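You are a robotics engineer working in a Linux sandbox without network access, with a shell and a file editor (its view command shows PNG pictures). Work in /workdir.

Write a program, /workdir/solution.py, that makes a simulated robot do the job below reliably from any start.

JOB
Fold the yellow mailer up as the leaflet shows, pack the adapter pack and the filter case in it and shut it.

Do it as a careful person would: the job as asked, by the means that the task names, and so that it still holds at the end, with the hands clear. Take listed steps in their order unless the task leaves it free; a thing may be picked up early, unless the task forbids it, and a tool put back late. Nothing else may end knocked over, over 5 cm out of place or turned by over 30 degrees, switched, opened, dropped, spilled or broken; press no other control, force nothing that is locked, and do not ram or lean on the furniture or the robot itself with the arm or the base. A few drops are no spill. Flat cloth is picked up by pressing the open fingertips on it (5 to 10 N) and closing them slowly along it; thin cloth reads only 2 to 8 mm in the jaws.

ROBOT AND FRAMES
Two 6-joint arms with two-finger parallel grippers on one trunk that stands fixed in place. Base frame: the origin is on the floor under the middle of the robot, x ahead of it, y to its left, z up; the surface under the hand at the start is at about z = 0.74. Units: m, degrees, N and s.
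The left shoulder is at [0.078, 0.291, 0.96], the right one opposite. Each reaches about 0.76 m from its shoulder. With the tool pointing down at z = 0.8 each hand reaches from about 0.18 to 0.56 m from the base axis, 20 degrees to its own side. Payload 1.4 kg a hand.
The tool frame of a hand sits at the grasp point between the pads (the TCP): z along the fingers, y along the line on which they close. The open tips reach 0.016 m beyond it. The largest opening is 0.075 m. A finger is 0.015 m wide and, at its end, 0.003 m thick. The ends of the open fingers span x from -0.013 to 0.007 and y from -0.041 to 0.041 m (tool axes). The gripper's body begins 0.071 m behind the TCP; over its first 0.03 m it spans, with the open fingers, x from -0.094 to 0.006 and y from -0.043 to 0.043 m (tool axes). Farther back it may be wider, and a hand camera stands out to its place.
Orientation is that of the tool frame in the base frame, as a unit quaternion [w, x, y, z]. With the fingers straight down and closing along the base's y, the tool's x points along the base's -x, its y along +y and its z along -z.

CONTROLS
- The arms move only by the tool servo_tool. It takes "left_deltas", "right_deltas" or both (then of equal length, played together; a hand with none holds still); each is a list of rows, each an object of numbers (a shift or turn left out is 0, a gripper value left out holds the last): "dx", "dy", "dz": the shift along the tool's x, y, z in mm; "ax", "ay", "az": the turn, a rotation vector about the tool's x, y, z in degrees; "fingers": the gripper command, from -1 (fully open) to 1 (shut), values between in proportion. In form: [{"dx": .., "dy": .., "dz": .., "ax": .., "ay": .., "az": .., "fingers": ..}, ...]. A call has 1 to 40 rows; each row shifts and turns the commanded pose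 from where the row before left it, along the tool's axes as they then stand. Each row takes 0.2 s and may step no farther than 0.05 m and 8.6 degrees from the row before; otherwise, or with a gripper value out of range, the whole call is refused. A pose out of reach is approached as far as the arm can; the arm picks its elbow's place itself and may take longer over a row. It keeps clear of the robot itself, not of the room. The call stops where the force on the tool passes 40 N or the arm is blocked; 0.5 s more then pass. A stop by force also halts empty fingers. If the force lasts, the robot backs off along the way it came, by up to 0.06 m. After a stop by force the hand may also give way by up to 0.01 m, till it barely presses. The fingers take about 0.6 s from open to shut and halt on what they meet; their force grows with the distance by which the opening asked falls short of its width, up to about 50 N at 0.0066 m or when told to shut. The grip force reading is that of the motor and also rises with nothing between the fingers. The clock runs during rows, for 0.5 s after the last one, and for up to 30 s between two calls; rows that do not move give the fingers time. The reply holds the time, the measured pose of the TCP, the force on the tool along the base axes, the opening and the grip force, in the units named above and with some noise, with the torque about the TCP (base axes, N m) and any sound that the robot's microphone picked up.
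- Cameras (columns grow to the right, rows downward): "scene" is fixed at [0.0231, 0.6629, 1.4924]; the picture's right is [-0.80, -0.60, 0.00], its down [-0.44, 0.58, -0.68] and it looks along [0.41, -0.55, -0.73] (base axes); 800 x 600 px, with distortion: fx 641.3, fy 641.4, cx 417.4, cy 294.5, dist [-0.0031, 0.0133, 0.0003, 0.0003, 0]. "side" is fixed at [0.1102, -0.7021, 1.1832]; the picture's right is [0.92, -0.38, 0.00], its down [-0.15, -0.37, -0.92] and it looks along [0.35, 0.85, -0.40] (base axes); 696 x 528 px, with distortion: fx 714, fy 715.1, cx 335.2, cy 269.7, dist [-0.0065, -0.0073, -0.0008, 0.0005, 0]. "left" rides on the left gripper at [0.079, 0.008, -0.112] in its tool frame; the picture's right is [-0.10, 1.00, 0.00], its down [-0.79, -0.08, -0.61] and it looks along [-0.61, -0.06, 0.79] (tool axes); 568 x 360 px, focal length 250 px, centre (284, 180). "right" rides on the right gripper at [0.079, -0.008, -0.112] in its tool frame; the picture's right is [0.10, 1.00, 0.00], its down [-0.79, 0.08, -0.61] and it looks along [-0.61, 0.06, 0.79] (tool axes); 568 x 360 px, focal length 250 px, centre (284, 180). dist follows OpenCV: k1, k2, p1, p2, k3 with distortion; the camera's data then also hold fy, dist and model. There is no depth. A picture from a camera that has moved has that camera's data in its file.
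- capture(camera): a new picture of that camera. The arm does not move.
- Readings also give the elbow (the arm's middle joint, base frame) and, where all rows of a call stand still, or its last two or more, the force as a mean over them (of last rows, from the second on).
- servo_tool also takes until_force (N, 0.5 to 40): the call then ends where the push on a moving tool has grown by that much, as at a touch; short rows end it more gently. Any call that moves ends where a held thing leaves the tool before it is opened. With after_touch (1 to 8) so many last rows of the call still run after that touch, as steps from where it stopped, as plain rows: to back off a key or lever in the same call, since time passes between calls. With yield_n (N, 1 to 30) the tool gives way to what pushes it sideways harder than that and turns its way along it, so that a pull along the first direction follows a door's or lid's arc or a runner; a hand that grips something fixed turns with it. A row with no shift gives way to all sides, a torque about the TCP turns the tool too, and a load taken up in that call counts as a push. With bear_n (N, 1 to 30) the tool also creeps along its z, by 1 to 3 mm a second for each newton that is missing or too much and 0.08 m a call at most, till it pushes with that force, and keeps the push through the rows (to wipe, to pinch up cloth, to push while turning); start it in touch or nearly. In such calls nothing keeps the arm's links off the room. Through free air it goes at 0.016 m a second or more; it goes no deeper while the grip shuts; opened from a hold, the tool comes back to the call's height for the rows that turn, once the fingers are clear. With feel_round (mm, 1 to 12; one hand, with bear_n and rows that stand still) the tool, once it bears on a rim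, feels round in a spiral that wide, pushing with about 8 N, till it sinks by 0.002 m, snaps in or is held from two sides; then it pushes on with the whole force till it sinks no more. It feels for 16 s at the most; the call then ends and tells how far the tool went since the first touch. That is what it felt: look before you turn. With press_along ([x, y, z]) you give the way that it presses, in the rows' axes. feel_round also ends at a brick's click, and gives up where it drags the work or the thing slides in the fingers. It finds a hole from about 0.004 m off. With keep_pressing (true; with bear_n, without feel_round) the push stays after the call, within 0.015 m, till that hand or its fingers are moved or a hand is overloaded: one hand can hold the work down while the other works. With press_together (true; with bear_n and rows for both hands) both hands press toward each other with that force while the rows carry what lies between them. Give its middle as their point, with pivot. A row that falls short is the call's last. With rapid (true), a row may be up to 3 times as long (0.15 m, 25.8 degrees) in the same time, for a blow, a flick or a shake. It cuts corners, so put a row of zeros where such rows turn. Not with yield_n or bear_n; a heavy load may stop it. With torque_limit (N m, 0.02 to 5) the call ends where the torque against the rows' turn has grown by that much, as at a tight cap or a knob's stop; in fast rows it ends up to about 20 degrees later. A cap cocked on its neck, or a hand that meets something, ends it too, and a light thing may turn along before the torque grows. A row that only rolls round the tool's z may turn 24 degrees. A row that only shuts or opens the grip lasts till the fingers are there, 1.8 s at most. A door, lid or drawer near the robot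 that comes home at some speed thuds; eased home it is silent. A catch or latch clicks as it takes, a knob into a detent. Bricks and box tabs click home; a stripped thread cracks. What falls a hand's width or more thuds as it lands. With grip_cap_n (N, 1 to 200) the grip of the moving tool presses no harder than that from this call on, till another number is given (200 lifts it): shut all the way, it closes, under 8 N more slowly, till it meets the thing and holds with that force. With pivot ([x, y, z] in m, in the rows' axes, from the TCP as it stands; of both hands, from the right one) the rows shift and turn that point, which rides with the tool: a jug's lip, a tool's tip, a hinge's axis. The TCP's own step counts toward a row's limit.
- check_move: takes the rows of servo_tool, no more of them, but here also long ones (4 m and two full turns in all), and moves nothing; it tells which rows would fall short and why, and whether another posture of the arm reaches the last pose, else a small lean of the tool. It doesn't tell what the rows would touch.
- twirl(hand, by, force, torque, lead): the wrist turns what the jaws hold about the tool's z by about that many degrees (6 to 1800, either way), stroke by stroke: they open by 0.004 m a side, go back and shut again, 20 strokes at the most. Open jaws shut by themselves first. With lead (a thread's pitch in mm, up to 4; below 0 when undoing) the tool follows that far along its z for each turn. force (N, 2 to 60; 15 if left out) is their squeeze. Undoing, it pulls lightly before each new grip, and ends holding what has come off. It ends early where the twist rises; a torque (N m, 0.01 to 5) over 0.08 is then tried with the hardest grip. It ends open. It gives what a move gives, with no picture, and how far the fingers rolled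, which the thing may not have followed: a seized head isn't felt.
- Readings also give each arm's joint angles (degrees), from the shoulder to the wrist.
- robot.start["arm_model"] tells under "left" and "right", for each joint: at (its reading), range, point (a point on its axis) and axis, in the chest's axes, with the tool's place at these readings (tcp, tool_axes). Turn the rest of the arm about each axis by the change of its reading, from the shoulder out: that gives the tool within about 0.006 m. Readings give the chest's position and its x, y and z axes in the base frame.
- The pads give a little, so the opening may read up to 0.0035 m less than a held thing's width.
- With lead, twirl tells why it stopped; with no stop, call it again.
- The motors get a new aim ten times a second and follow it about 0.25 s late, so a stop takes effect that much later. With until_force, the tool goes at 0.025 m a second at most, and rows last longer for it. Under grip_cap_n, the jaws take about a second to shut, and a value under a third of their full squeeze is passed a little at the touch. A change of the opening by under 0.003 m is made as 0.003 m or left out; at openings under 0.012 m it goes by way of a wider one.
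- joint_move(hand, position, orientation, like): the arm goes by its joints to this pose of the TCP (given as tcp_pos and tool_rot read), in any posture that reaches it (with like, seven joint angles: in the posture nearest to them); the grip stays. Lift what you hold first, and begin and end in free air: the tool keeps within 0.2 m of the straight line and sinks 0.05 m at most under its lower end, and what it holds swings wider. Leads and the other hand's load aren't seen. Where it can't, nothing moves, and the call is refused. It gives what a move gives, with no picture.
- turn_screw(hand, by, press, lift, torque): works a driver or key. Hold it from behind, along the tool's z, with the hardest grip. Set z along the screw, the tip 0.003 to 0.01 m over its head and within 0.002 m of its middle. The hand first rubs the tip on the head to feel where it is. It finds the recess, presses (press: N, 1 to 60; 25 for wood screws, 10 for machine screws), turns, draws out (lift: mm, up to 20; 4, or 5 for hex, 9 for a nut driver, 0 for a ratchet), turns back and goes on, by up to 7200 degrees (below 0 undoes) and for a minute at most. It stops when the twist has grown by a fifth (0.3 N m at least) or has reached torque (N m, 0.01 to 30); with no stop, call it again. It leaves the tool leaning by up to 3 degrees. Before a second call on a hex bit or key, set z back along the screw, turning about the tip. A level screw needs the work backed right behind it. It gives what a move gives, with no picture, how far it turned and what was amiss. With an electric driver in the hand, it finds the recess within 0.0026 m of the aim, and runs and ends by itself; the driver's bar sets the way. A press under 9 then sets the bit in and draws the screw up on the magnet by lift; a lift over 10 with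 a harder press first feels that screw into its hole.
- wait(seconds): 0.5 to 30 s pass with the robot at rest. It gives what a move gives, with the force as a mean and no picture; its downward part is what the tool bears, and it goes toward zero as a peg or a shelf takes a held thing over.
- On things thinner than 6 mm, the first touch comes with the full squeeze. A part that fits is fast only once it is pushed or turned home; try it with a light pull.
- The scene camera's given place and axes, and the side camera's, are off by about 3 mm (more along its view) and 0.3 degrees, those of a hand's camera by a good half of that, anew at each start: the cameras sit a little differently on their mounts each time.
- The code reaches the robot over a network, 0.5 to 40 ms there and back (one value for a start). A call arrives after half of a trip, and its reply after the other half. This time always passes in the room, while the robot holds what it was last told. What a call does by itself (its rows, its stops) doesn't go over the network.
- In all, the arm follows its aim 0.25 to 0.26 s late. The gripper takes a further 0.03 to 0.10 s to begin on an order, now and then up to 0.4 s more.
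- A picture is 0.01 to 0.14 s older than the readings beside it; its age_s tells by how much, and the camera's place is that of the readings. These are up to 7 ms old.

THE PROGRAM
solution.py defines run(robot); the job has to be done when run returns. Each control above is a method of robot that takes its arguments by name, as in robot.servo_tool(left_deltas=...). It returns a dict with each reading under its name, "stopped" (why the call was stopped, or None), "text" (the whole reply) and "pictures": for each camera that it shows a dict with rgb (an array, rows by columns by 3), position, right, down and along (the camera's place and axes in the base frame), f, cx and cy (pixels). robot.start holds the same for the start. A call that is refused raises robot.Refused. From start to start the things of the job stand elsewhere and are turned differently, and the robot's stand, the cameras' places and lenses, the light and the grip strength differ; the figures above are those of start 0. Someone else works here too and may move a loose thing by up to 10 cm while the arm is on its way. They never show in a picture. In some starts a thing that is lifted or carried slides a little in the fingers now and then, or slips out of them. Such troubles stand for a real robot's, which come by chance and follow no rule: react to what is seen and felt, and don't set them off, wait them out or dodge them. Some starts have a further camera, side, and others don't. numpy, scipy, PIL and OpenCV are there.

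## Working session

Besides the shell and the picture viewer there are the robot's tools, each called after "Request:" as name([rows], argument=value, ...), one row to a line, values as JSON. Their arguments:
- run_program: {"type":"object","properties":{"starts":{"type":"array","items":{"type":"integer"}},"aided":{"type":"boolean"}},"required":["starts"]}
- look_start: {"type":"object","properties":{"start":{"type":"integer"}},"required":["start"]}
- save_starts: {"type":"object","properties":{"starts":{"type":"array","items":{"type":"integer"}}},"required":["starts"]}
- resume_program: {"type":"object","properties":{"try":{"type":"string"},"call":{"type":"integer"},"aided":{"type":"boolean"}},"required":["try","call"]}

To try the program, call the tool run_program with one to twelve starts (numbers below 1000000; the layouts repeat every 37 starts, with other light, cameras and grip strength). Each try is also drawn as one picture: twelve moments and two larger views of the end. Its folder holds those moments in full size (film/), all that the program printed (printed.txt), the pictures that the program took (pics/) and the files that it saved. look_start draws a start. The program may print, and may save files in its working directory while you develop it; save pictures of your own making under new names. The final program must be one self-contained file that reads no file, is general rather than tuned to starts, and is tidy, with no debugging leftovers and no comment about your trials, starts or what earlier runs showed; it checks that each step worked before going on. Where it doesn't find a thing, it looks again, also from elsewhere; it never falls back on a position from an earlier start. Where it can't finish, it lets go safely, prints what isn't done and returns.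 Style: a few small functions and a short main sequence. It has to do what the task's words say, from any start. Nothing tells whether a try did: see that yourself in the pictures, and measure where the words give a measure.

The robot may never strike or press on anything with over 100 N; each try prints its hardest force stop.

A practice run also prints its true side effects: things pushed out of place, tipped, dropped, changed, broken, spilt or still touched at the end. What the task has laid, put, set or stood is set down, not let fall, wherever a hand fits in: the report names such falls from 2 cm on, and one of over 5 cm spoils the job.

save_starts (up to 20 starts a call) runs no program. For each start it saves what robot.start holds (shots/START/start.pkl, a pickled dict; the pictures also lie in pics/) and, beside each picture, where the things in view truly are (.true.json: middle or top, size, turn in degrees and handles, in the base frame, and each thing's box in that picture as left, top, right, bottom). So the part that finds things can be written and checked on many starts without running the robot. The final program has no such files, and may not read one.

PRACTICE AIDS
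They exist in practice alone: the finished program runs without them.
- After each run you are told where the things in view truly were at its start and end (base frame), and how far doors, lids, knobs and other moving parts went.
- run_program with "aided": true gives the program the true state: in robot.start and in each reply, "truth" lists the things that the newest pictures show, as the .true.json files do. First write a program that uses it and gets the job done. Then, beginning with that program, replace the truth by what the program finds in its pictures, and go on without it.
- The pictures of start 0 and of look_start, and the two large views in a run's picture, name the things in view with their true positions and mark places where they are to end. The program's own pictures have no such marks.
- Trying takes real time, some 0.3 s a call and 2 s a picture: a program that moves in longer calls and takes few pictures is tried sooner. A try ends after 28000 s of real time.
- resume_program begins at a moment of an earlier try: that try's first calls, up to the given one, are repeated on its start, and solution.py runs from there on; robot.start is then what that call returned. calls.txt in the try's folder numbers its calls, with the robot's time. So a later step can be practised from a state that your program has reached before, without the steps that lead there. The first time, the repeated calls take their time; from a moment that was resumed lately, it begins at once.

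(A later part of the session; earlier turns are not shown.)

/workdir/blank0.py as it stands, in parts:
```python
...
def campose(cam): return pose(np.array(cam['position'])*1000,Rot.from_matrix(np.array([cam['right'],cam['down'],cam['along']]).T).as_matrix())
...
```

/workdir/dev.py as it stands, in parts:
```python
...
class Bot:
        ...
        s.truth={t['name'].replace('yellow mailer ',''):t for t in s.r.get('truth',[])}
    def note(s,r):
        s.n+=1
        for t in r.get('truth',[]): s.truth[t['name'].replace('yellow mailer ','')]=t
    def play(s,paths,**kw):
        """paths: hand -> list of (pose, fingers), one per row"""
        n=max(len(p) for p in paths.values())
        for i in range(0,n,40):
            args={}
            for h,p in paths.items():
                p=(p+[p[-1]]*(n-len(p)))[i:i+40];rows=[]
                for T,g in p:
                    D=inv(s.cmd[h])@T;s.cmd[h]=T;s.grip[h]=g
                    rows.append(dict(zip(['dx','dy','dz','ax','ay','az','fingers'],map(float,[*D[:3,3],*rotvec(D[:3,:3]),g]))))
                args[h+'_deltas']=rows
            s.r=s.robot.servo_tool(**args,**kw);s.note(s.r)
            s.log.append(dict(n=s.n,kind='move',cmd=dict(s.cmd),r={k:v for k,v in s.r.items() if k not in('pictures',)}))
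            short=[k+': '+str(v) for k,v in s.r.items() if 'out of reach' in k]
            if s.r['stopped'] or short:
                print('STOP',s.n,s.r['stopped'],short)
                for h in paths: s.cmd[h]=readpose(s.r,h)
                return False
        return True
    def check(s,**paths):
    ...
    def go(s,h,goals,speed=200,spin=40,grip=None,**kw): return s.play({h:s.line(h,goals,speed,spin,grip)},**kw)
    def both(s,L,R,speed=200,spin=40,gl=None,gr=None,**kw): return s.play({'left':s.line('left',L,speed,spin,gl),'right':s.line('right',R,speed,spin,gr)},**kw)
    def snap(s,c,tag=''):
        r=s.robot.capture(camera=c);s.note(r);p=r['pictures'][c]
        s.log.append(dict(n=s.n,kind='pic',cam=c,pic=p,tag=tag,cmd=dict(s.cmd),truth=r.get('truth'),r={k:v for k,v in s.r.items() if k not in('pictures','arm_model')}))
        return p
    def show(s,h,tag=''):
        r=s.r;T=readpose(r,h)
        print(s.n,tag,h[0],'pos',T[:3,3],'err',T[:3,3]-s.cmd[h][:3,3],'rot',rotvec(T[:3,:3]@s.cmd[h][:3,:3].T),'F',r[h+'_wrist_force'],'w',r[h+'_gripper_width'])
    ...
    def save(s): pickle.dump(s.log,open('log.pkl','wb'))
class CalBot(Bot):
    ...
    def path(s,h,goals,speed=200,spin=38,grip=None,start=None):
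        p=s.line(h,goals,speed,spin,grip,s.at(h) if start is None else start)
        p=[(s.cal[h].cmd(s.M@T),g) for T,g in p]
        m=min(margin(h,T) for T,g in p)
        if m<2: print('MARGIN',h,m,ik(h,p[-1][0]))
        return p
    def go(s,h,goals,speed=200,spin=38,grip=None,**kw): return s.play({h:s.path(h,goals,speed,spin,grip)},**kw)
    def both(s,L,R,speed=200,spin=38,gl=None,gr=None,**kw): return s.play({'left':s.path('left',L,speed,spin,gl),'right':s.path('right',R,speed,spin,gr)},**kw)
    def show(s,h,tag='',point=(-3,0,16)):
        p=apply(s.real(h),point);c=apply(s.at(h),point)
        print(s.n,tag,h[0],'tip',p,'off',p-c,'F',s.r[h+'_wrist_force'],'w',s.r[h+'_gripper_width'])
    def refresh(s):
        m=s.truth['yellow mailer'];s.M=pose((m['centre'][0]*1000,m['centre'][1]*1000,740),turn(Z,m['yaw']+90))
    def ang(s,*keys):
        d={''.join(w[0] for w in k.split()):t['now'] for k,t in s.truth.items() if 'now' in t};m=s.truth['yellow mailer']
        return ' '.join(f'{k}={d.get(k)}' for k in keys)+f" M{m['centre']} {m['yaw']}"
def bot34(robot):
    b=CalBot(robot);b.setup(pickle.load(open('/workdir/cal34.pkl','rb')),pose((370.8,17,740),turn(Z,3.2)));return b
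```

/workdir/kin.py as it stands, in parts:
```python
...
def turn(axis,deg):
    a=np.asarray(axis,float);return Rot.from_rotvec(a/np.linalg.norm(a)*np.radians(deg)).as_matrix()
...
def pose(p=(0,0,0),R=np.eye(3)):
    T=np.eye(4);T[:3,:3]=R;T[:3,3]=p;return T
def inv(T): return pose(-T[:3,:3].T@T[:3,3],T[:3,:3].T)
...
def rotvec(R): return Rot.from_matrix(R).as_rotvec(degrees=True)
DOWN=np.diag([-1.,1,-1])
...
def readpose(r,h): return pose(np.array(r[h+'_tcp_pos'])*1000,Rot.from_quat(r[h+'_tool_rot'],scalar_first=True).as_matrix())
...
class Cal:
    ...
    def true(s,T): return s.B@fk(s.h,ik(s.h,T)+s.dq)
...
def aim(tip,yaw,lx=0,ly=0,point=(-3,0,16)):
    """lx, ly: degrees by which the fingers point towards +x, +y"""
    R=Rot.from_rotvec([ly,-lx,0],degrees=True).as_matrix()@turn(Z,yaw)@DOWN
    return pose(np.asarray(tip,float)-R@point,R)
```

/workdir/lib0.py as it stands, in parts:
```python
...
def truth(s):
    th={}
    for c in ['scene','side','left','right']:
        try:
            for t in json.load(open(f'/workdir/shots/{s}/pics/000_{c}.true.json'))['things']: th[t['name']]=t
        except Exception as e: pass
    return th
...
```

Request:
run_program(starts=[34], aided=true)

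```text
start 34: the program ran to its end; ended at 39 s after 28 calls; force stops 0; side effects: mailer is still touched; picture: runs/008_start34/film.png
truly, at the start (base frame, m): yellow mailer middle [0.371, 0.017, 0.741], turned -87.0 degrees; adapter pack middle [0.537, -0.299, 0.753], turned -126.0 degrees; yellow mailer inside top [0.375, 0.017, 0.743], turned -87.0 degrees; filter case middle [0.463, -0.247, 0.752], turned -126.0 degrees; yellow mailer front wall middle [0.284, 0.012, 0.741], turned to 0.0 degrees (shut 90.0, open 0.0); yellow mailer left front ear middle [0.279, 0.122, 0.741], turned to -0.0 degrees (shut 90.0, open 0.0); yellow mailer left outer wall middle [0.364, 0.136, 0.741], turned to -0.0 degrees (shut 90.0, open 0.0); yellow mailer right front ear middle [0.291, -0.097, 0.741], turned to -0.0 degrees (shut 90.0, open 0.0); yellow mailer left wall top middle [0.362, 0.17, 0.741], turned to 0.0 degrees (shut 90.0, open 0.0); yellow mailer left inner wall middle [0.36, 0.203, 0.741], turned to 0.0 degrees (shut 90.0, open 0.0); yellow mailer right outer wall middle [0.377, -0.102, 0.741], turned to -0.0 degrees (shut 90.0, open 0.0); yellow mailer back wall middle [0.458, 0.022, 0.741], turned to -0.0 degrees (shut 90.0, open 0.0); yellow mailer left back ear middle [0.45, 0.132, 0.741], turned to 0.0 degrees (shut 90.0, open 0.0); yellow mailer right wall top middle [0.379, -0.135, 0.741], turned to 0.0 degrees (shut 90.0, open 0.0); yellow mailer right back ear middle [0.462, -0.088, 0.741], turned to 0.0 degrees (shut 90.0, open 0.0); yellow mailer right inner wall middle [0.381, -0.169, 0.741], turned to 0.0 degrees (shut 90.0, open 0.0)
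truly, at the end (base frame, m): yellow mailer middle [0.371, 0.017, 0.741], turned -87.0 degrees; adapter pack middle [0.537, -0.299, 0.753], turned -126.0 degrees; yellow mailer inside top [0.375, 0.018, 0.743], turned -87.0 degrees; filter case middle [0.463, -0.247, 0.752], turned -126.0 degrees; yellow mailer right outer wall middle [0.377, -0.101, 0.741], turned to 0.0 degrees (shut 90.0, open 0.0); yellow mailer right back ear middle [0.462, -0.088, 0.742], turned to 0.0 degrees (shut 90.0, open 0.0); yellow mailer front wall middle [0.284, 0.013, 0.742], turned to 0.0 degrees (shut 90.0, open 0.0); yellow mailer right wall top middle [0.379, -0.135, 0.742], turned to -0.0 degrees (shut 90.0, open 0.0); yellow mailer left front ear middle [0.279, 0.123, 0.742], turned to -0.0 degrees (shut 90.0, open 0.0); yellow mailer back wall middle [0.458, 0.022, 0.741], turned to 0.0 degrees (shut 90.0, open 0.0); yellow mailer right inner wall middle [0.381, -0.168, 0.742], turned to -0.0 degrees (shut 90.0, open 0.0); yellow mailer right front ear middle [0.291, -0.097, 0.742], turned to 0.0 degrees (shut 90.0, open 0.0); yellow mailer right lid wing middle [0.549, -0.073, 0.741], turned to 0.0 degrees (shut 90.0, open 0.0); yellow mailer left outer wall middle [0.364, 0.136, 0.742], turned to -0.0 degrees (shut 90.0, open 0.0); yellow mailer lid middle [0.543, 0.027, 0.742], turned to -0.0 degrees (shut 90.0, open 0.0); yellow mailer left wall top middle [0.362, 0.17, 0.742], turned to -0.0 degrees (shut 90.0, open 0.0)
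truly, parts that move: yellow mailer front wall turns from 90 (shut) to 0 (open) degrees: 0 at the start, 0 to 0.1 on the way, 0 at the end; yellow mailer left front ear turns from 90 (shut) to 0 (open) degrees: -0 at the start, -0 to -0 on the way, -0 at the end; yellow mailer left outer wall turns from 90 (shut) to 0 (open) degrees: -0 at the start, -0 to -0 on the way, -0 at the end; yellow mailer right front ear turns from 90 (shut) to 0 (open) degrees: -0 at the start, -0 to -0 on the way, 0 at the end; yellow mailer left wall top turns from 90 (shut) to 0 (open) degrees: 0 at the start, 0 to 0 on the way, -0 at the end; yellow mailer left inner wall turns from 90 (shut) to 0 (open) degrees: 0 at the start, 0 to 0 on the way, -0 at the end; yellow mailer right outer wall turns from 90 (shut) to 0 (open) degrees: -0 at the start, -0 to -0 on the way, 0 at the end; yellow mailer back wall turns from 90 (shut) to 0 (open) degrees: -0 at the start, -0 to -0 on the way, 0 at the end
3  l tip [-127.5   44.4    0.5] off [-0.5 -0.6  1.5] F [0.2, -0.4, 2.6] w 0.0
3  r tip [ 34.3 -64.8   3. ] off [-0.7  0.2  5. ] F [0.2, -0.9, 10.6] w 0.0
4 -124 l tip [-124.4   44.1    0.7] off [-0.4 -0.9  0.7] F [-1.2, 2.0, 0.3] w 0.0
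5 -121 l tip [-122.    44.6    0.7] off [-1.  -0.4  0.7] F [0.1, -1.0, 0.7] w 0.0
6 -118 l tip [-119.    44.7    0.9] off [-1.  -0.3  0.9] F [-3.5, 1.2, 1.3] w 0.0
9 5 l tip [-118.2   45.3    4.6] off [-0.4  0.3 -0.5] F [-1.0, -1.0, -1.7] w 0.0
fw=0.1 lfe=-0.0 rfe=0.0 M[0.371, 0.017, 0.741] -87.0
10 10 l tip [-117.    45.2    9.3] off [ 0.1  0.2 -0.8] F [-0.3, 0.0, -1.4] w 0.0
fw=0.1 lfe=-0.0 rfe=0.0 M[0.371, 0.017, 0.741] -87.0
11 20 l tip [-114.8   45.1   19.1] off [-0.4  0.1 -0.9] F [-0.1, -0.5, -3.5] w 0.0
fw=0.1 lfe=-0.0 rfe=0.0 M[0.371, 0.017, 0.741] -87.0
12 30 l tip [-111.1   45.3   29.2] off [-1.   0.3 -0. ] F [-0.9, 0.3, -1.5] w 0.0
fw=0.1 lfe=-0.0 rfe=0.0 M[0.371, 0.017, 0.741] -87.0
13 45 l tip [-100.7   45.1   41.2] off [ 0.2  0.1 -0.2] F [-1.0, 1.3, -2.2] w 0.0
fw=0.1 lfe=-0.0 rfe=0.0 M[0.371, 0.017, 0.741] -87.0
14 60 l tip [-89.1  44.1  50.5] off [-0.3 -0.9 -0.2] F [0.1, 0.5, -1.3] w 0.0
fw=0.1 lfe=-0.0 rfe=0.0 M[0.371, 0.017, 0.741] -87.0
17  l tip [-73.9  44.8  46. ] off [ 1.1 -0.2  1. ] F [-0.6, 0.9, 0.7] w 0.0
in fw=0.0 lfe=-0.0 rfe=0.0 M[0.371, 0.017, 0.741] -87.0
out fw=0.0 lfe=-0.0 rfe=0.0 M[0.371, 0.017, 0.741] -87.0
19  l tip [-59.4  44.7  42.7] off [ 0.6 -0.3  0.7] F [0.8, -1.0, 0.3] w 0.0
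in fw=0.0 lfe=-0.0 rfe=0.0 M[0.371, 0.017, 0.741] -87.0
out fw=0.0 lfe=-0.0 rfe=0.0 M[0.371, 0.017, 0.741] -87.0
21  l tip [-45.7  43.9  39.7] off [-0.7 -1.1 -0.3] F [-2.2, 1.7, 0.8] w 0.0
in fw=0.0 lfe=-0.0 rfe=0.0 M[0.371, 0.017, 0.741] -87.0
out fw=0.0 lfe=-0.0 rfe=0.0 M[0.371, 0.017, 0.741] -87.0
23  l tip [-30.6  44.6  34.3] off [-0.6 -0.4  1.3] F [-2.0, 2.0, 1.2] w 0.0
in fw=0.0 lfe=-0.0 rfe=0.0 M[0.371, 0.017, 0.741] -87.0
out fw=0.0 lfe=-0.0 rfe=0.0 M[0.371, 0.017, 0.741] -87.0
25  l tip [-20.7  45.9  23. ] off [-0.7  0.9  1. ] F [-1.1, -0.2, 1.1] w 0.0
in fw=0.0 lfe=-0.0 rfe=0.0 M[0.371, 0.017, 0.741] -87.0
out fw=0.0 lfe=-0.0 rfe=0.0 M[0.371, 0.017, 0.741] -87.0
5s fw=0.0 M[0.371, 0.017, 0.741] -87.0
```

```bash
cd /workdir; head -12 runs/008*/printed.txt | cut -c1-300
```

```text
3  l tip [-127.5   44.4    0.5] off [-0.5 -0.6  1.5] F [0.2, -0.4, 2.6] w 0.0
3  r tip [ 34.3 -64.8   3. ] off [-0.7  0.2  5. ] F [0.2, -0.9, 10.6] w 0.0
4 -124 l tip [-124.4   44.1    0.7] off [-0.4 -0.9  0.7] F [-1.2, 2.0, 0.3] w 0.0
5 -121 l tip [-122.    44.6    0.7] off [-1.  -0.4  0.7] F [0.1, -1.0, 0.7] w 0.0
6 -118 l tip [-119.    44.7    0.9] off [-1.  -0.3  0.9] F [-3.5, 1.2, 1.3] w 0.0
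9 5 l tip [-118.2   45.3    4.6] off [-0.4  0.3 -0.5] F [-1.0, -1.0, -1.7] w 0.0
fw=0.1 lfe=-0.0 rfe=0.0 M[0.371, 0.017, 0.741] -87.0
10 10 l tip [-117.    45.2    9.3] off [ 0.1  0.2 -0.8] F [-0.3, 0.0, -1.4] w 0.0
fw=0.1 lfe=-0.0 rfe=0.0 M[0.371, 0.017, 0.741] -87.0
11 20 l tip [-114.8   45.1   19.1] off [-0.4  0.1 -0.9] F [-0.1, -0.5, -3.5] w 0.0
fw=0.1 lfe=-0.0 rfe=0.0 M[0.371, 0.017, 0.741] -87.0
12 30 l tip [-111.1   45.3   29.2] off [-1.   0.3 -0. ] F [-0.9, 0.3, -1.5] w 0.0
```

```bash
cd /workdir; python3 - <<'E'
s=open('dev.py').read()
s=s.replace("""    def note(s,r):
""","""        s.resumed=False
        import os
        if s.r['clock']>0 and os.path.exists('/workdir/state.pkl'):
            f=open('/workdir/state.pkl','rb');k=s.key()
            try:
                while True:
                    kk,st=pickle.load(f)
                    if kk==k: s.cmd,s.grip,s.n,tr=st;s.truth={**tr,**s.truth};s.resumed=True
            except EOFError: pass
            print('resumed',s.resumed,s.n)
    def key(s): return (s.r['clock'],tuple(s.r['left_tcp_pos']),tuple(s.r['right_tcp_pos']))
    def keep(s):
        with open('/workdir/state.pkl','ab') as f: pickle.dump((s.key(),(s.cmd,s.grip,s.n,s.truth)),f)
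    def note(s,r):
""")
s=s.replace("""                return False
        return True""","""                s.keep();return False
            s.keep()
        return True""")
open('dev.py','w').write(s)
E
cat > solution.py <<'E'
import sys;sys.path.insert(0,'/workdir')
from dev import *
def run(robot):
    b=bot34(robot);b.snap('scene')
    Rr=lambda z:aim((35,-65,z),70,-5,25)
    L=lambda x,z,lean=6:aim((x,45,z),-90,lean,-5)
    b.both([L(-100,120),L(-127,20)],[Rr(120),Rr(20)],gl=1,gr=1)
    b.both(L(-127,-1),Rr(-5),speed=30);b.show('left');b.show('right')
    for x in [-121,-119,-117,-115,-113]:
        b.go('left',L(x,-1),speed=20);b.show('left',x)
    b.snap('left')
    for z in [1,3,5,7,10,15,20]:
        b.go('left',L(-56.5-np.sqrt(56.5**2-z*z),z),speed=20);b.show('left',z);print(b.ang('fw'))
    b.snap('left')
    b.save()
E
```

```text
(no output)
```

Request:
run_program(starts=[34], aided=true)

```text
start 34: the program ran to its end; ended at 15 s after 17 calls; force stops 0; side effects: mailer is still touched; picture: runs/009_start34/film.png
truly, at the start (base frame, m): yellow mailer middle [0.371, 0.017, 0.741], turned -87.0 degrees; adapter pack middle [0.537, -0.299, 0.753], turned -126.0 degrees; yellow mailer inside top [0.375, 0.017, 0.743], turned -87.0 degrees; filter case middle [0.463, -0.247, 0.752], turned -126.0 degrees; yellow mailer front wall middle [0.284, 0.012, 0.741], turned to 0.0 degrees (shut 90.0, open 0.0); yellow mailer left front ear middle [0.279, 0.122, 0.741], turned to -0.0 degrees (shut 90.0, open 0.0); yellow mailer left outer wall middle [0.364, 0.136, 0.741], turned to -0.0 degrees (shut 90.0, open 0.0); yellow mailer right front ear middle [0.291, -0.097, 0.741], turned to -0.0 degrees (shut 90.0,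 open 0.0); yellow mailer left wall top middle [0.362, 0.17, 0.741], turned to 0.0 degrees (shut 90.0, open 0.0); yellow mailer left inner wall middle [0.36, 0.203, 0.741], turned to 0.0 degrees (shut 90.0, open 0.0); yellow mailer right outer wall middle [0.377, -0.102, 0.741], turned to -0.0 degrees (shut 90.0, open 0.0); yellow mailer back wall middle [0.458, 0.022, 0.741], turned to -0.0 degrees (shut 90.0, open 0.0); yellow mailer left back ear middle [0.45, 0.132, 0.741], turned to 0.0 degrees (shut 90.0, open 0.0); yellow mailer right wall top middle [0.379, -0.135, 0.741], turned to 0.0 degrees (shut 90.0, open 0.0); yellow mailer right back ear middle [0.462, -0.088, 0.741], turned to 0.0 degrees (shut 90.0, open 0.0); yellow mailer right inner wall middle [0.381, -0.169, 0.741], turned to 0.0 degrees (shut 90.0, open 0.0)
truly, at the end (base frame, m): yellow mailer middle [0.371, 0.018, 0.741], turned -87.0 degrees; adapter pack middle [0.537, -0.299, 0.753], turned -126.0 degrees; yellow mailer inside top [0.375, 0.018, 0.743], turned -87.0 degrees; filter case middle [0.463, -0.247, 0.752], turned -126.0 degrees; yellow mailer right outer wall middle [0.377, -0.101, 0.741], turned to 0.0 degrees (shut 90.0, open 0.0); yellow mailer right back ear middle [0.462, -0.088, 0.742], turned to 0.0 degrees (shut 90.0, open 0.0); yellow mailer front wall middle [0.284, 0.013, 0.742], turned to 1.3 degrees (shut 90.0, open 0.0); yellow mailer left front ear middle [0.28, 0.123, 0.742], turned to -0.0 degrees (shut 90.0, open 0.0); yellow mailer right wall top middle [0.378, -0.135, 0.742], turned to -0.0 degrees (shut 90.0, open 0.0); yellow mailer back wall middle [0.458, 0.022, 0.741], turned to 0.0 degrees (shut 90.0, open 0.0); yellow mailer right inner wall middle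 [0.38, -0.168, 0.742], turned to -0.0 degrees (shut 90.0, open 0.0); yellow mailer right front ear middle [0.291, -0.096, 0.742], turned to 0.0 degrees (shut 90.0, open 0.0); yellow mailer left outer wall middle [0.365, 0.136, 0.742], turned to -0.0 degrees (shut 90.0, open 0.0); yellow mailer right lid wing middle [0.549, -0.073, 0.742], turned to 0.0 degrees (shut 90.0, open 0.0); yellow mailer lid middle [0.543, 0.026, 0.742], turned to -0.0 degrees (shut 90.0, open 0.0); yellow mailer left wall top middle [0.363, 0.17, 0.742], turned to -0.0 degrees (shut 90.0, open 0.0)
truly, parts that move: yellow mailer front wall turns from 90 (shut) to 0 (open) degrees: 0 at the start, 0 to 1.4 on the way, 1.3 at the end; yellow mailer left front ear turns from 90 (shut) to 0 (open) degrees: -0 at the start, -0 to -0 on the way, -0 at the end; yellow mailer left outer wall turns from 90 (shut) to 0 (open) degrees: -0 at the start, -0 to -0 on the way, -0 at the end; yellow mailer right front ear turns from 90 (shut) to 0 (open) degrees: -0 at the start, -0 to -0 on the way, 0 at the end; yellow mailer left wall top turns from 90 (shut) to 0 (open) degrees: 0 at the start, 0 to 0 on the way, -0 at the end; yellow mailer left inner wall turns from 90 (shut) to 0 (open) degrees: 0 at the start, 0 to 0 on the way, 0 at the end; yellow mailer right outer wall turns from 90 (shut) to 0 (open) degrees: -0 at the start, -0 to -0 on the way, 0 at the end; yellow mailer back wall turns from 90 (shut) to 0 (open) degrees: -0 at the start, -0 to -0 on the way, 0 at the end
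3  l tip [-127.5   44.7    0.3] off [-0.5 -0.3  1.3] F [0.0, -0.4, 1.3] w 0.0
3  r tip [ 34.4 -64.3   2.5] off [-0.6  0.7  7.5] F [3.2, -0.9, 14.3] w 0.0
4 -121 l tip [-126.6   45.3   -0.3] off [-5.6  0.3  0.7] F [-3.7, 1.6, 4.5] w 0.0
5 -119 l tip [-126.3   45.4   -0.3] off [-7.3  0.4  0.7] F [-3.0, -1.8, 6.6] w 0.0
6 -117 l tip [-126.    45.7   -0.3] off [-9.   0.7  0.7] F [-5.4, 0.1, 6.9] w 0.0
7 -115 l tip [-118.8   47.     0.9] off [-3.8  2.   1.9] F [-2.7, 0.7, 2.3] w 0.0
8 -113 l tip [-118.5   47.     0.4] off [-5.5  2.   1.4] F [-3.1, 0.5, 0.8] w 0.0
10 1 l tip [-118.4   47.3    0.3] off [-5.4  2.3 -0.7] F [-1.7, 1.3, -0.5] w 0.0
fw=0.0 M[0.371, 0.017, 0.741] -87.0
11 3 l tip [-117.9   47.6    2.2] off [-5.   2.6 -0.8] F [-1.4, -0.2, -2.0] w 0.0
fw=1.4 M[0.371, 0.017, 0.741] -87.0
12 5 l tip [-118.1   47.2    3.9] off [-5.3  2.2 -1.1] F [-1.9, 2.1, -0.5] w 0.0
fw=1.4 M[0.371, 0.018, 0.741] -87.0
13 7 l tip [-116.3   46.     6. ] off [-3.7  1.  -1. ] F [-0.1, -0.4, -1.0] w 0.0
fw=1.4 M[0.371, 0.018, 0.741] -87.0
14 10 l tip [-113.2   44.2    9. ] off [-1.1 -0.8 -1. ] F [-0.2, 0.0, -2.3] w 0.0
fw=1.4 M[0.371, 0.018, 0.741] -87.0
15 15 l tip [-112.1   43.7   14.3] off [-1.1 -1.3 -0.7] F [0.5, -0.5, -3.3] w 0.0
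fw=1.3 M[0.371, 0.018, 0.741] -87.0
16 20 l tip [-111.    44.3   18.6] off [-1.7 -0.7 -1.4] F [-0.6, 0.1, -1.9] w 0.0
fw=1.3 M[0.371, 0.018, 0.741] -87.0
```

```bash
cd /workdir; cat > solution.py <<'E'
import sys;sys.path.insert(0,'/workdir')
from dev import *
def run(robot):
    b=bot34(robot);b.snap('scene')
    L=lambda x,z,lean=10:aim((x,45,z),-90,lean,-5)
    for push in [12,20,30]:
        b.go('left',[L(-122,10),L(-122,1.)],speed=40);b.show('left','down')
        b.go('left',L(-118.5+push,1.),speed=20);b.show('left',push)
        for z in [3,6,10,15,22]:
            b.go('left',L(-56.5-np.sqrt(62**2-z*z)+push,z),speed=20);b.show('left',z);print(b.ang('fw'))
        if b.truth['front wall']['now']>10:break
    b.snap('left')
    for x,z in [(-95,35),(-75,45),(-60,42),(-45,40),(-30,33),(-20,22)]:
        b.go('left',L(x,z),speed=40);b.show('left');print('in',b.ang('fw','lfe','rfe'))
        if x>-80: b.go('left',L(-110,42),speed=80);print('out',b.ang('fw','lfe','rfe'))
    b.r=robot.wait(seconds=5);b.note(b.r);print('5s',b.ang('fw'))
    b.save()
E
```

```text
(no output)
```

Request:
resume_program(try="runs/009_start34", call=3, aided=true)

```text
start 34: the program ran to its end; ended at 53 s after 35 calls; force stops 0; side effects: mailer is still touched; picture: runs/010_start34/film.png
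truly, at the start (base frame, m): yellow mailer middle [0.371, 0.017, 0.741], turned -87.0 degrees; adapter pack middle [0.537, -0.299, 0.753], turned -126.0 degrees; yellow mailer inside top [0.375, 0.017, 0.743], turned -87.0 degrees; filter case middle [0.463, -0.247, 0.752], turned -126.0 degrees; yellow mailer front wall middle [0.284, 0.012, 0.741], turned to 0.0 degrees (shut 90.0, open 0.0); yellow mailer left front ear middle [0.279, 0.122, 0.741], turned to -0.0 degrees (shut 90.0, open 0.0); yellow mailer left outer wall middle [0.364, 0.136, 0.741], turned to -0.0 degrees (shut 90.0, open 0.0); yellow mailer right front ear middle [0.291, -0.097, 0.741], turned to -0.0 degrees (shut 90.0, open 0.0); yellow mailer left wall top middle [0.362, 0.17, 0.741], turned to 0.0 degrees (shut 90.0, open 0.0); yellow mailer left inner wall middle [0.36, 0.203, 0.741], turned to 0.0 degrees (shut 90.0, open 0.0); yellow mailer right outer wall middle [0.377, -0.102, 0.741], turned to -0.0 degrees (shut 90.0, open 0.0); yellow mailer back wall middle [0.458, 0.022, 0.741], turned to -0.0 degrees (shut 90.0, open 0.0); yellow mailer left back ear middle [0.45, 0.132, 0.741], turned to 0.0 degrees (shut 90.0, open 0.0); yellow mailer right wall top middle [0.379, -0.135, 0.741], turned to 0.0 degrees (shut 90.0, open 0.0); yellow mailer right back ear middle [0.462, -0.088, 0.741], turned to 0.0 degrees (shut 90.0, open 0.0); yellow mailer right inner wall middle [0.381, -0.169, 0.741], turned to 0.0 degrees (shut 90.0, open 0.0)
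truly, at the end (base frame, m): yellow mailer middle [0.385, 0.025, 0.741], turned -96.0 degrees; adapter pack middle [0.537, -0.299, 0.753], turned -126.0 degrees; yellow mailer inside top [0.389, 0.025, 0.743], turned -96.0 degrees; filter case middle [0.463, -0.247, 0.752], turned -126.0 degrees; yellow mailer right outer wall middle [0.372, -0.093, 0.742], turned to 0.0 degrees (shut 90.0, open 0.0); yellow mailer right back ear middle [0.458, -0.093, 0.742], turned to 0.0 degrees (shut 90.0, open 0.0); yellow mailer front wall middle [0.298, 0.035, 0.742], turned to -0.0 degrees (shut 90.0, open 0.0); yellow mailer right wall top middle [0.368, -0.127, 0.742], turned to -0.0 degrees (shut 90.0, open 0.0); yellow mailer back wall middle [0.471, 0.016, 0.741], turned to 0.0 degrees (shut 90.0, open 0.0); yellow mailer left front ear middle [0.311, 0.144, 0.742], turned to 0.0 degrees (shut 90.0, open 0.0); yellow mailer right inner wall middle [0.365, -0.16, 0.742], turned to -0.0 degrees (shut 90.0, open 0.0); yellow mailer right front ear middle [0.288, -0.075, 0.742], turned to 0.0 degrees (shut 90.0, open 0.0); yellow mailer right lid wing middle [0.546, -0.092, 0.742], turned to 0.0 degrees (shut 90.0, open 0.0); yellow mailer lid middle [0.556, 0.007, 0.742], turned to -0.0 degrees (shut 90.0, open 0.0); yellow mailer left outer wall middle [0.397, 0.144, 0.742], turned to 0.0 degrees (shut 90.0, open 0.0); yellow mailer left back ear middle [0.481, 0.126, 0.742], turned to 0.0 degrees (shut 90.0, open 0.0)
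truly, parts that move: yellow mailer front wall turns from 90 (shut) to 0 (open) degrees: 0 at the start, 0 to 0 on the way, -0 at the end; yellow mailer left front ear turns from 90 (shut) to 0 (open) degrees: -0 at the start, -0 to -0 on the way, 0 at the end; yellow mailer left outer wall turns from 90 (shut) to 0 (open) degrees: -0 at the start, -0 to -0 on the way, 0 at the end; yellow mailer right front ear turns from 90 (shut) to 0 (open) degrees: -0 at the start, -0 to -0 on the way, 0 at the end; yellow mailer left wall top turns from 90 (shut) to 0 (open) degrees: 0 at the start, 0 to 0 on the way, -0 at the end; yellow mailer left inner wall turns from 90 (shut) to 0 (open) degrees: 0 at the start, 0 to 0 on the way, 0 at the end; yellow mailer right outer wall turns from 90 (shut) to 0 (open) degrees: -0 at the start, -0 to -0 on the way, 0 at the end; yellow mailer back wall turns from 90 (shut) to 0 (open) degrees: -0 at the start, -0 to -0 on the way, 0 at the end
-16.4   0.5  -1.5] F [-8.1, -1.4, 8.3] w 0.0
11 3 l tip [-108.4   47.2    0.1] off [-10.    2.2  -2.9] F [-4.9, 1.2, 2.0] w 0.0
fw=0.0 M[0.377, 0.021, 0.741] -91.0
12 6 l tip [-107.1   46.2    1.4] off [-8.9  1.2 -4.6] F [-3.1, -0.9, -3.3] w 0.0
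fw=0.0 M[0.378, 0.022, 0.741] -92.0
13 10 l tip [-100.5   45.9    7.3] off [-2.8  0.9 -2.7] F [1.5, -3.4, -1.2] w 0.0
fw=-0.0 M[0.378, 0.022, 0.741] -92.0
14 15 l tip [-97.4  44.6  12. ] off [-0.8 -0.4 -3. ] F [0.4, -1.5, -2.1] w 0.0
fw=-0.0 M[0.378, 0.022, 0.741] -92.0
15 22 l tip [-95.8  44.2  19.5] off [-1.3 -0.8 -2.5] F [-0.1, 0.1, -1.4] w 0.0
fw=-0.0 M[0.378, 0.022, 0.741] -92.0
16 down l tip [-120.9   44.3    0.8] off [ 1.1 -0.7 -0.2] F [0.4, 0.1, 2.6] w 0.0
17 30 l tip [-104.7   47.8   -0.2] off [-16.2   2.8  -1.2] F [-7.7, 1.8, 5.0] w 0.0
18 3 l tip [-99.9  48.8   1. ] off [-11.5   3.8  -2. ] F [-4.2, 1.9, 1.8] w 0.0
fw=0.0 M[0.384, 0.025, 0.741] -96.0
19 6 l tip [-92.3  45.8   3.4] off [-4.1  0.8 -2.6] F [-0.6, 0.7, -1.2] w 0.0
fw=-0.0 M[0.385, 0.025, 0.741] -96.0
20 10 l tip [-89.3  42.4   8.3] off [-1.6 -2.6 -1.7] F [0.7, -0.2, -1.8] w 0.0
fw=-0.0 M[0.385, 0.025, 0.741] -96.0
21 15 l tip [-87.7  42.5  13.7] off [-1.  -2.5 -1.3] F [-0.4, -0.7, -1.8] w 0.0
fw=-0.0 M[0.385, 0.025, 0.741] -96.0
22 22 l tip [-86.1  42.8  20.2] off [-1.7 -2.2 -1.8] F [-0.6, -0.5, -1.9] w 0.0
fw=-0.0 M[0.385, 0.025, 0.741] -96.0
24  l tip [-94.2  42.6  33.1] off [ 0.8 -2.4 -1.9] F [1.9, -1.5, -0.6] w 0.0
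in fw=-0.0 lfe=0.0 rfe=0.0 M[0.385, 0.025, 0.741] -96.0
25  l tip [-75.3  43.6  45.1] off [-0.3 -1.4  0.1] F [-0.2, -0.3, -1.3] w 0.0
in fw=-0.0 lfe=0.0 rfe=0.0 M[0.385, 0.025, 0.741] -96.0
out fw=-0.0 lfe=0.0 rfe=0.0 M[0.385, 0.025, 0.741] -96.0
27  l tip [-59.3  44.6  40.4] off [ 0.7 -0.4 -1.6] F [-2.4, 2.1, 0.2] w 0.0
in fw=-0.0 lfe=0.0 rfe=0.0 M[0.385, 0.025, 0.741] -96.0
out fw=-0.0 lfe=0.0 rfe=0.0 M[0.385, 0.025, 0.741] -96.0
29  l tip [-43.8  43.5  41.8] off [ 1.2 -1.5  1.8] F [-2.3, 1.3, 1.1] w 0.0
in fw=-0.0 lfe=0.0 rfe=0.0 M[0.385, 0.025, 0.741] -96.0
out fw=-0.0 lfe=0.0 rfe=0.0 M[0.385, 0.025, 0.741] -96.0
31  l tip [-28.2  43.8  34. ] off [ 1.8 -1.2  1. ] F [-1.2, 1.8, 0.7] w 0.0
in fw=-0.0 lfe=0.0 rfe=0.0 M[0.385, 0.025, 0.741] -96.0
out fw=-0.0 lfe=0.0 rfe=0.0 M[0.385, 0.025, 0.741] -96.0
33  l tip [-18.6  43.4  22.5] off [ 1.4 -1.6  0.5] F [-3.5, 2.9, 0.9] w 0.0
in fw=-0.0 lfe=0.0 rfe=0.0 M[0.385, 0.025, 0.741] -96.0
out fw=-0.0 lfe=0.0 rfe=0.0 M[0.385, 0.025, 0.741] -96.0
5s fw=-0.0 M[0.385, 0.025, 0.741] -96.0
```

```bash
cd /workdir; cat >> kin.py <<'E'
def hand(tip,yaw,pitch=0,roll=0,point=(-3,0,16)):
    """pitch>0: the fingers point away from the camera's side; roll>0: they point to the tool's +y"""
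    R=turn(Z,yaw)@turn(Y,-pitch)@turn(X,roll)@DOWN
    return pose(np.asarray(tip,float)-R@point,R)
E
cat > solution.py <<'E'
import sys;sys.path.insert(0,'/workdir')
from dev import *
def run(robot):
    b=bot34(robot);b.snap('scene')
    Rr=lambda z:hand((25,0,z),70,15)
    L=lambda x,z,lean=10:aim((x,22,z),-90,lean,-15)
    b.both([L(-100,120),L(-123,20)],[Rr(120),Rr(20)],gl=1,gr=-1)
    b.both(L(-123,2),Rr(-6),speed=30);b.show('left');b.show('right')
    for push in [10,18,26]:
        b.go('left',[L(-122,10),L(-122,1.5)],speed=40);b.show('left','down')
        b.go('left',L(-118.5+push,1.5),speed=20);b.show('left',push)
        for z in [4,7,12,20]:
            b.go('left',L(-56.5-np.sqrt(62**2-z*z)+push,z),speed=20);b.show('left',z);print(b.ang('fw'))
        if b.truth['front wall']['now']>10:break
    else:
        b.save();return
    b.snap('left')
    for x,z in [(-95,35),(-75,45),(-60,42),(-45,40),(-30,33),(-20,22)]:
        b.go('left',L(x,z),speed=40);b.show('left');print('in',b.ang('fw'))
        if x>-80: b.go('left',L(-110,42),speed=80);print('out',b.ang('fw'))
    b.r=robot.wait(seconds=5);b.note(b.r);print('5s',b.ang('fw'))
    b.save()
E
```

```text
(no output)
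```

Request:
run_program(starts=[34], aided=true)

```text
start 34: the program ran to its end; ended at 26 s after 21 calls; force stops 0; side effects: mailer is still touched; mailer back is still touched; picture: runs/011_start34/film.png
truly, at the start (base frame, m): yellow mailer middle [0.371, 0.017, 0.741], turned -87.0 degrees; adapter pack middle [0.537, -0.299, 0.753], turned -126.0 degrees; yellow mailer inside top [0.375, 0.017, 0.743], turned -87.0 degrees; filter case middle [0.463, -0.247, 0.752], turned -126.0 degrees; yellow mailer front wall middle [0.284, 0.012, 0.741], turned to 0.0 degrees (shut 90.0, open 0.0); yellow mailer left front ear middle [0.279, 0.122, 0.741], turned to -0.0 degrees (shut 90.0, open 0.0); yellow mailer left outer wall middle [0.364, 0.136, 0.741], turned to -0.0 degrees (shut 90.0, open 0.0); yellow mailer right front ear middle [0.291, -0.097, 0.741], turned to -0.0 degrees (shut 90.0, open 0.0); yellow mailer left wall top middle [0.362, 0.17, 0.741], turned to 0.0 degrees (shut 90.0, open 0.0); yellow mailer left inner wall middle [0.36, 0.203, 0.741], turned to 0.0 degrees (shut 90.0, open 0.0); yellow mailer right outer wall middle [0.377, -0.102, 0.741], turned to -0.0 degrees (shut 90.0, open 0.0); yellow mailer back wall middle [0.458, 0.022, 0.741], turned to -0.0 degrees (shut 90.0, open 0.0); yellow mailer left back ear middle [0.45, 0.132, 0.741], turned to 0.0 degrees (shut 90.0, open 0.0); yellow mailer right wall top middle [0.379, -0.135, 0.741], turned to 0.0 degrees (shut 90.0, open 0.0); yellow mailer right back ear middle [0.462, -0.088, 0.741], turned to 0.0 degrees (shut 90.0, open 0.0); yellow mailer right inner wall middle [0.381, -0.169, 0.741], turned to 0.0 degrees (shut 90.0, open 0.0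)
truly, at the end (base frame, m): yellow mailer middle [0.372, 0.018, 0.741], turned -87.0 degrees; adapter pack middle [0.537, -0.299, 0.753], turned -126.0 degrees; yellow mailer inside top [0.376, 0.018, 0.743], turned -87.0 degrees; filter case middle [0.463, -0.247, 0.752], turned -126.0 degrees; yellow mailer front wall middle [0.285, 0.014, 0.742], turned to 0.3 degrees (shut 90.0, open 0.0); yellow mailer back wall middle [0.459, 0.022, 0.741], turned to 0.0 degrees (shut 90.0, open 0.0); yellow mailer left front ear middle [0.281, 0.123, 0.742], turned to 0.0 degrees (shut 90.0, open 0.0); yellow mailer right outer wall middle [0.378, -0.101, 0.742], turned to 0.1 degrees (shut 90.0, open 0.0); yellow mailer right back ear middle [0.463, -0.088, 0.742], turned to 0.0 degrees (shut 90.0, open 0.0); yellow mailer left outer wall middle [0.366, 0.137, 0.741], turned to 0.0 degrees (shut 90.0, open 0.0); yellow mailer left back ear middle [0.452, 0.132, 0.742], turned to 0.0 degrees (shut 90.0, open 0.0); yellow mailer right front ear middle [0.292, -0.096, 0.742], turned to 0.0 degrees (shut 90.0, open 0.0); yellow mailer right wall top middle [0.379, -0.135, 0.742], turned to -0.0 degrees (shut 90.0, open 0.0); yellow mailer lid middle [0.544, 0.026, 0.742], turned to 0.0 degrees (shut 90.0, open 0.0); yellow mailer left wall top middle [0.365, 0.17, 0.742], turned to -0.0 degrees (shut 90.0, open 0.0); yellow mailer right lid wing middle [0.549, -0.073, 0.742], turned to 0.0 degrees (shut 90.0, open 0.0)
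truly, parts that move: yellow mailer front wall turns from 90 (shut) to 0 (open) degrees: 0 at the start, 0 to 4.5 on the way, 0.3 at the end; yellow mailer left front ear turns from 90 (shut) to 0 (open) degrees: -0 at the start, -0 to -0 on the way, 0 at the end; yellow mailer left outer wall turns from 90 (shut) to 0 (open) degrees: -0 at the start, -0 to -0 on the way, 0 at the end; yellow mailer right front ear turns from 90 (shut) to 0 (open) degrees: -0 at the start, -0 to -0 on the way, 0 at the end; yellow mailer left wall top turns from 90 (shut) to 0 (open) degrees: 0 at the start, 0 to 0 on the way, -0 at the end; yellow mailer left inner wall turns from 90 (shut) to 0 (open) degrees: 0 at the start, 0 to 0 on the way, 0 at the end; yellow mailer right outer wall turns from 90 (shut) to 0 (open) degrees: -0 at the start, -0 to 0.1 on the way, 0.1 at the end; yellow mailer back wall turns from 90 (shut) to 0 (open) degrees: -0 at the start, -0 to -0 on the way, 0 at the end
3  l tip [-123.3   21.3    3. ] off [-0.3 -0.7  1. ] F [-0.1, -0.8, 1.3] w 0.0
3  r tip [24.8 -0.4  1.1] off [-0.2 -0.4  7.1] F [-2.1, -2.7, 14.8] w 0.0749
4 down l tip [-123.5   20.6    1.6] off [-1.5 -1.4  0.1] F [-0.6, 2.0, 4.4] w 0.0
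5 10 l tip [-121.4   21.4    1.2] off [-12.9  -0.6  -0.3] F [-6.4, 0.0, 9.6] w 0.0
6 4 l tip [-117.9   23.2    1.7] off [-9.5  1.2 -2.3] F [-6.2, 1.2, 4.3] w 0.0
fw=0.0 M[0.371, 0.017, 0.741] -87.0
7 7 l tip [-117.6   23.1    5.2] off [-9.5  1.1 -1.8] F [-2.7, -1.3, -2.1] w 0.0
fw=2.1 M[0.371, 0.017, 0.741] -87.0
8 12 l tip [-109.4   22.9   11.4] off [-2.1  0.9 -0.6] F [-1.0, 0.3, -3.8] w 0.0
fw=1.3 M[0.371, 0.017, 0.741] -87.0
9 20 l tip [-106.3   22.1   18.4] off [-1.1  0.1 -1.6] F [0.0, 0.0, -1.9] w 0.0
fw=1.3 M[0.371, 0.017, 0.741] -87.0
10 down l tip [-121.    22.9    1.6] off [1.  0.9 0.1] F [-2.6, 4.2, 7.4] w 0.0
11 18 l tip [-118.5   23.7    1.1] off [-18.    1.7  -0.4] F [-9.0, 1.2, 11.7] w 0.0
12 4 l tip [-117.2   23.7    1.7] off [-16.8   1.7  -2.3] F [-1.8, -4.1, 1.1] w 0.0
fw=1.3 M[0.371, 0.017, 0.741] -87.0
13 7 l tip [-115.8   24.1    2.5] off [-15.7   2.1  -4.5] F [-4.9, -1.7, -2.0] w 0.0
fw=1.3 M[0.372, 0.018, 0.741] -87.0
14 12 l tip [-115.8   24.4    7.2] off [-16.5   2.4  -4.8] F [-3.4, -2.0, -3.3] w 0.0
fw=4.5 M[0.372, 0.018, 0.741] -87.0
15 20 l tip [-100.3   23.7   18.6] off [-3.1  1.7 -1.4] F [-0.3, -1.1, -1.2] w 0.0
fw=0.6 M[0.372, 0.018, 0.741] -87.0
16 down l tip [-122.2   23.6    1.7] off [-0.2  1.6  0.2] F [0.9, -0.1, 3.7] w 0.0
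17 26 l tip [-115.5   24.2    1. ] off [-23.    2.2  -0.5] F [-10.1, 0.5, 12.5] w 0.0
18 4 l tip [-115.5   23.9    1.5] off [-23.1   1.9  -2.5] F [-4.9, -4.0, 6.5] w 0.0
fw=0.1 M[0.372, 0.018, 0.741] -87.0
19 7 l tip [-115.3   26.9    2.3] off [-23.2   4.9  -4.7] F [-5.3, -1.4, -1.1] w 0.0
fw=0.0 M[0.372, 0.018, 0.741] -87.0
20 12 l tip [-96.9  24.9  11. ] off [-5.6  2.9 -1. ] F [-1.5, -1.2, -1.2] w 0.0
fw=0.3 M[0.372, 0.018, 0.741] -87.0
21 20 l tip [-91.6  22.   17.4] off [-2.4 -0.  -2.6] F [-0.4, 1.6, -1.8] w 0.0
fw=0.3 M[0.372, 0.018, 0.741] -87.0
```

```bash
cd /workdir; cat >> dev.py <<'E'
def locate(b,h):
    import blank0
    cam=b.snap(h);Tr=readpose(b.r,h);Tc=b.cal[h].true(Tr)@b.cal[h].E@inv(Tr)@blank0.campose(cam)
    b.refresh();C,n,res=blank0.fit(cam,inv(Tc)@b.M@pose((0,0,2.6)),(8,5,3,3))
    M=Tc@C;b.M=pose((M[0,3],M[1,3],740),turn(Z,np.degrees(np.arctan2(M[1,0],M[0,0]))))
    print('located',M[:3,3],rotvec(M[:3,:3]),n,round(res,2))
E
cat > solution.py <<'E'
import sys;sys.path.insert(0,'/workdir')
from dev import *
def run(robot):
    b=bot34(robot);b.snap('scene')
    Rr=lambda z,x=15:hand((x,0,z),80,15)
    b.both([hand((-60,150,150),-60,20)],[Rr(120),Rr(20)],gl=1,gr=-1)
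    b.go('right',Rr(-3),speed=30);b.show('right')
    b.go('right',Rr(-3,45),speed=30);b.show('right');print(b.ang())
    b.go('right',Rr(10,45),speed=30);b.show('right');print(b.ang())
    locate(b,'left')
    b.go('right',[Rr(10),Rr(-7)],speed=30)
    b.go('left',hand((-110,30,60),-90))
    for op,lean,push,z1 in [(0,25,10,12),(0,25,16,12),(1,20,10,12),(1,20,16,12),(1,30,14,12),(0,12,14,12),(1,8,14,12)]:
        g=-1 if op else 1
        s=1 if (hand((0,0,0),-90)[:3,1]@X)>0 else -1
        pt=(-3,-s*39,16) if op else (-3,0,16)
        L=lambda x,z:hand((x,30,z),-90,0,s*lean,pt)
        b.go('left',[L(-123,25),L(-123,5)],speed=80,grip=g)
        b.go('left',L(-123,0.5),speed=10);b.show('left',f'down {op} {lean} {push}',pt)
        b.go('left',L(-118.5+push,2.),speed=30);b.show('left',push,pt)
        b.go('left',L(-117+push,z1),speed=60);b.show('left','up',pt);a=b.ang('fw')
        b.go('left',L(-128,z1),speed=60);print(a,'->',b.ang('fw'))
        if b.truth['front wall']['now']>0.5:
            b.go('left',[L(-128,25),L(-105,25),L(-105,0),L(-105,25)],speed=80);print('reset',b.ang('fw'))
    b.save()
E
```

```text
(no output)
```

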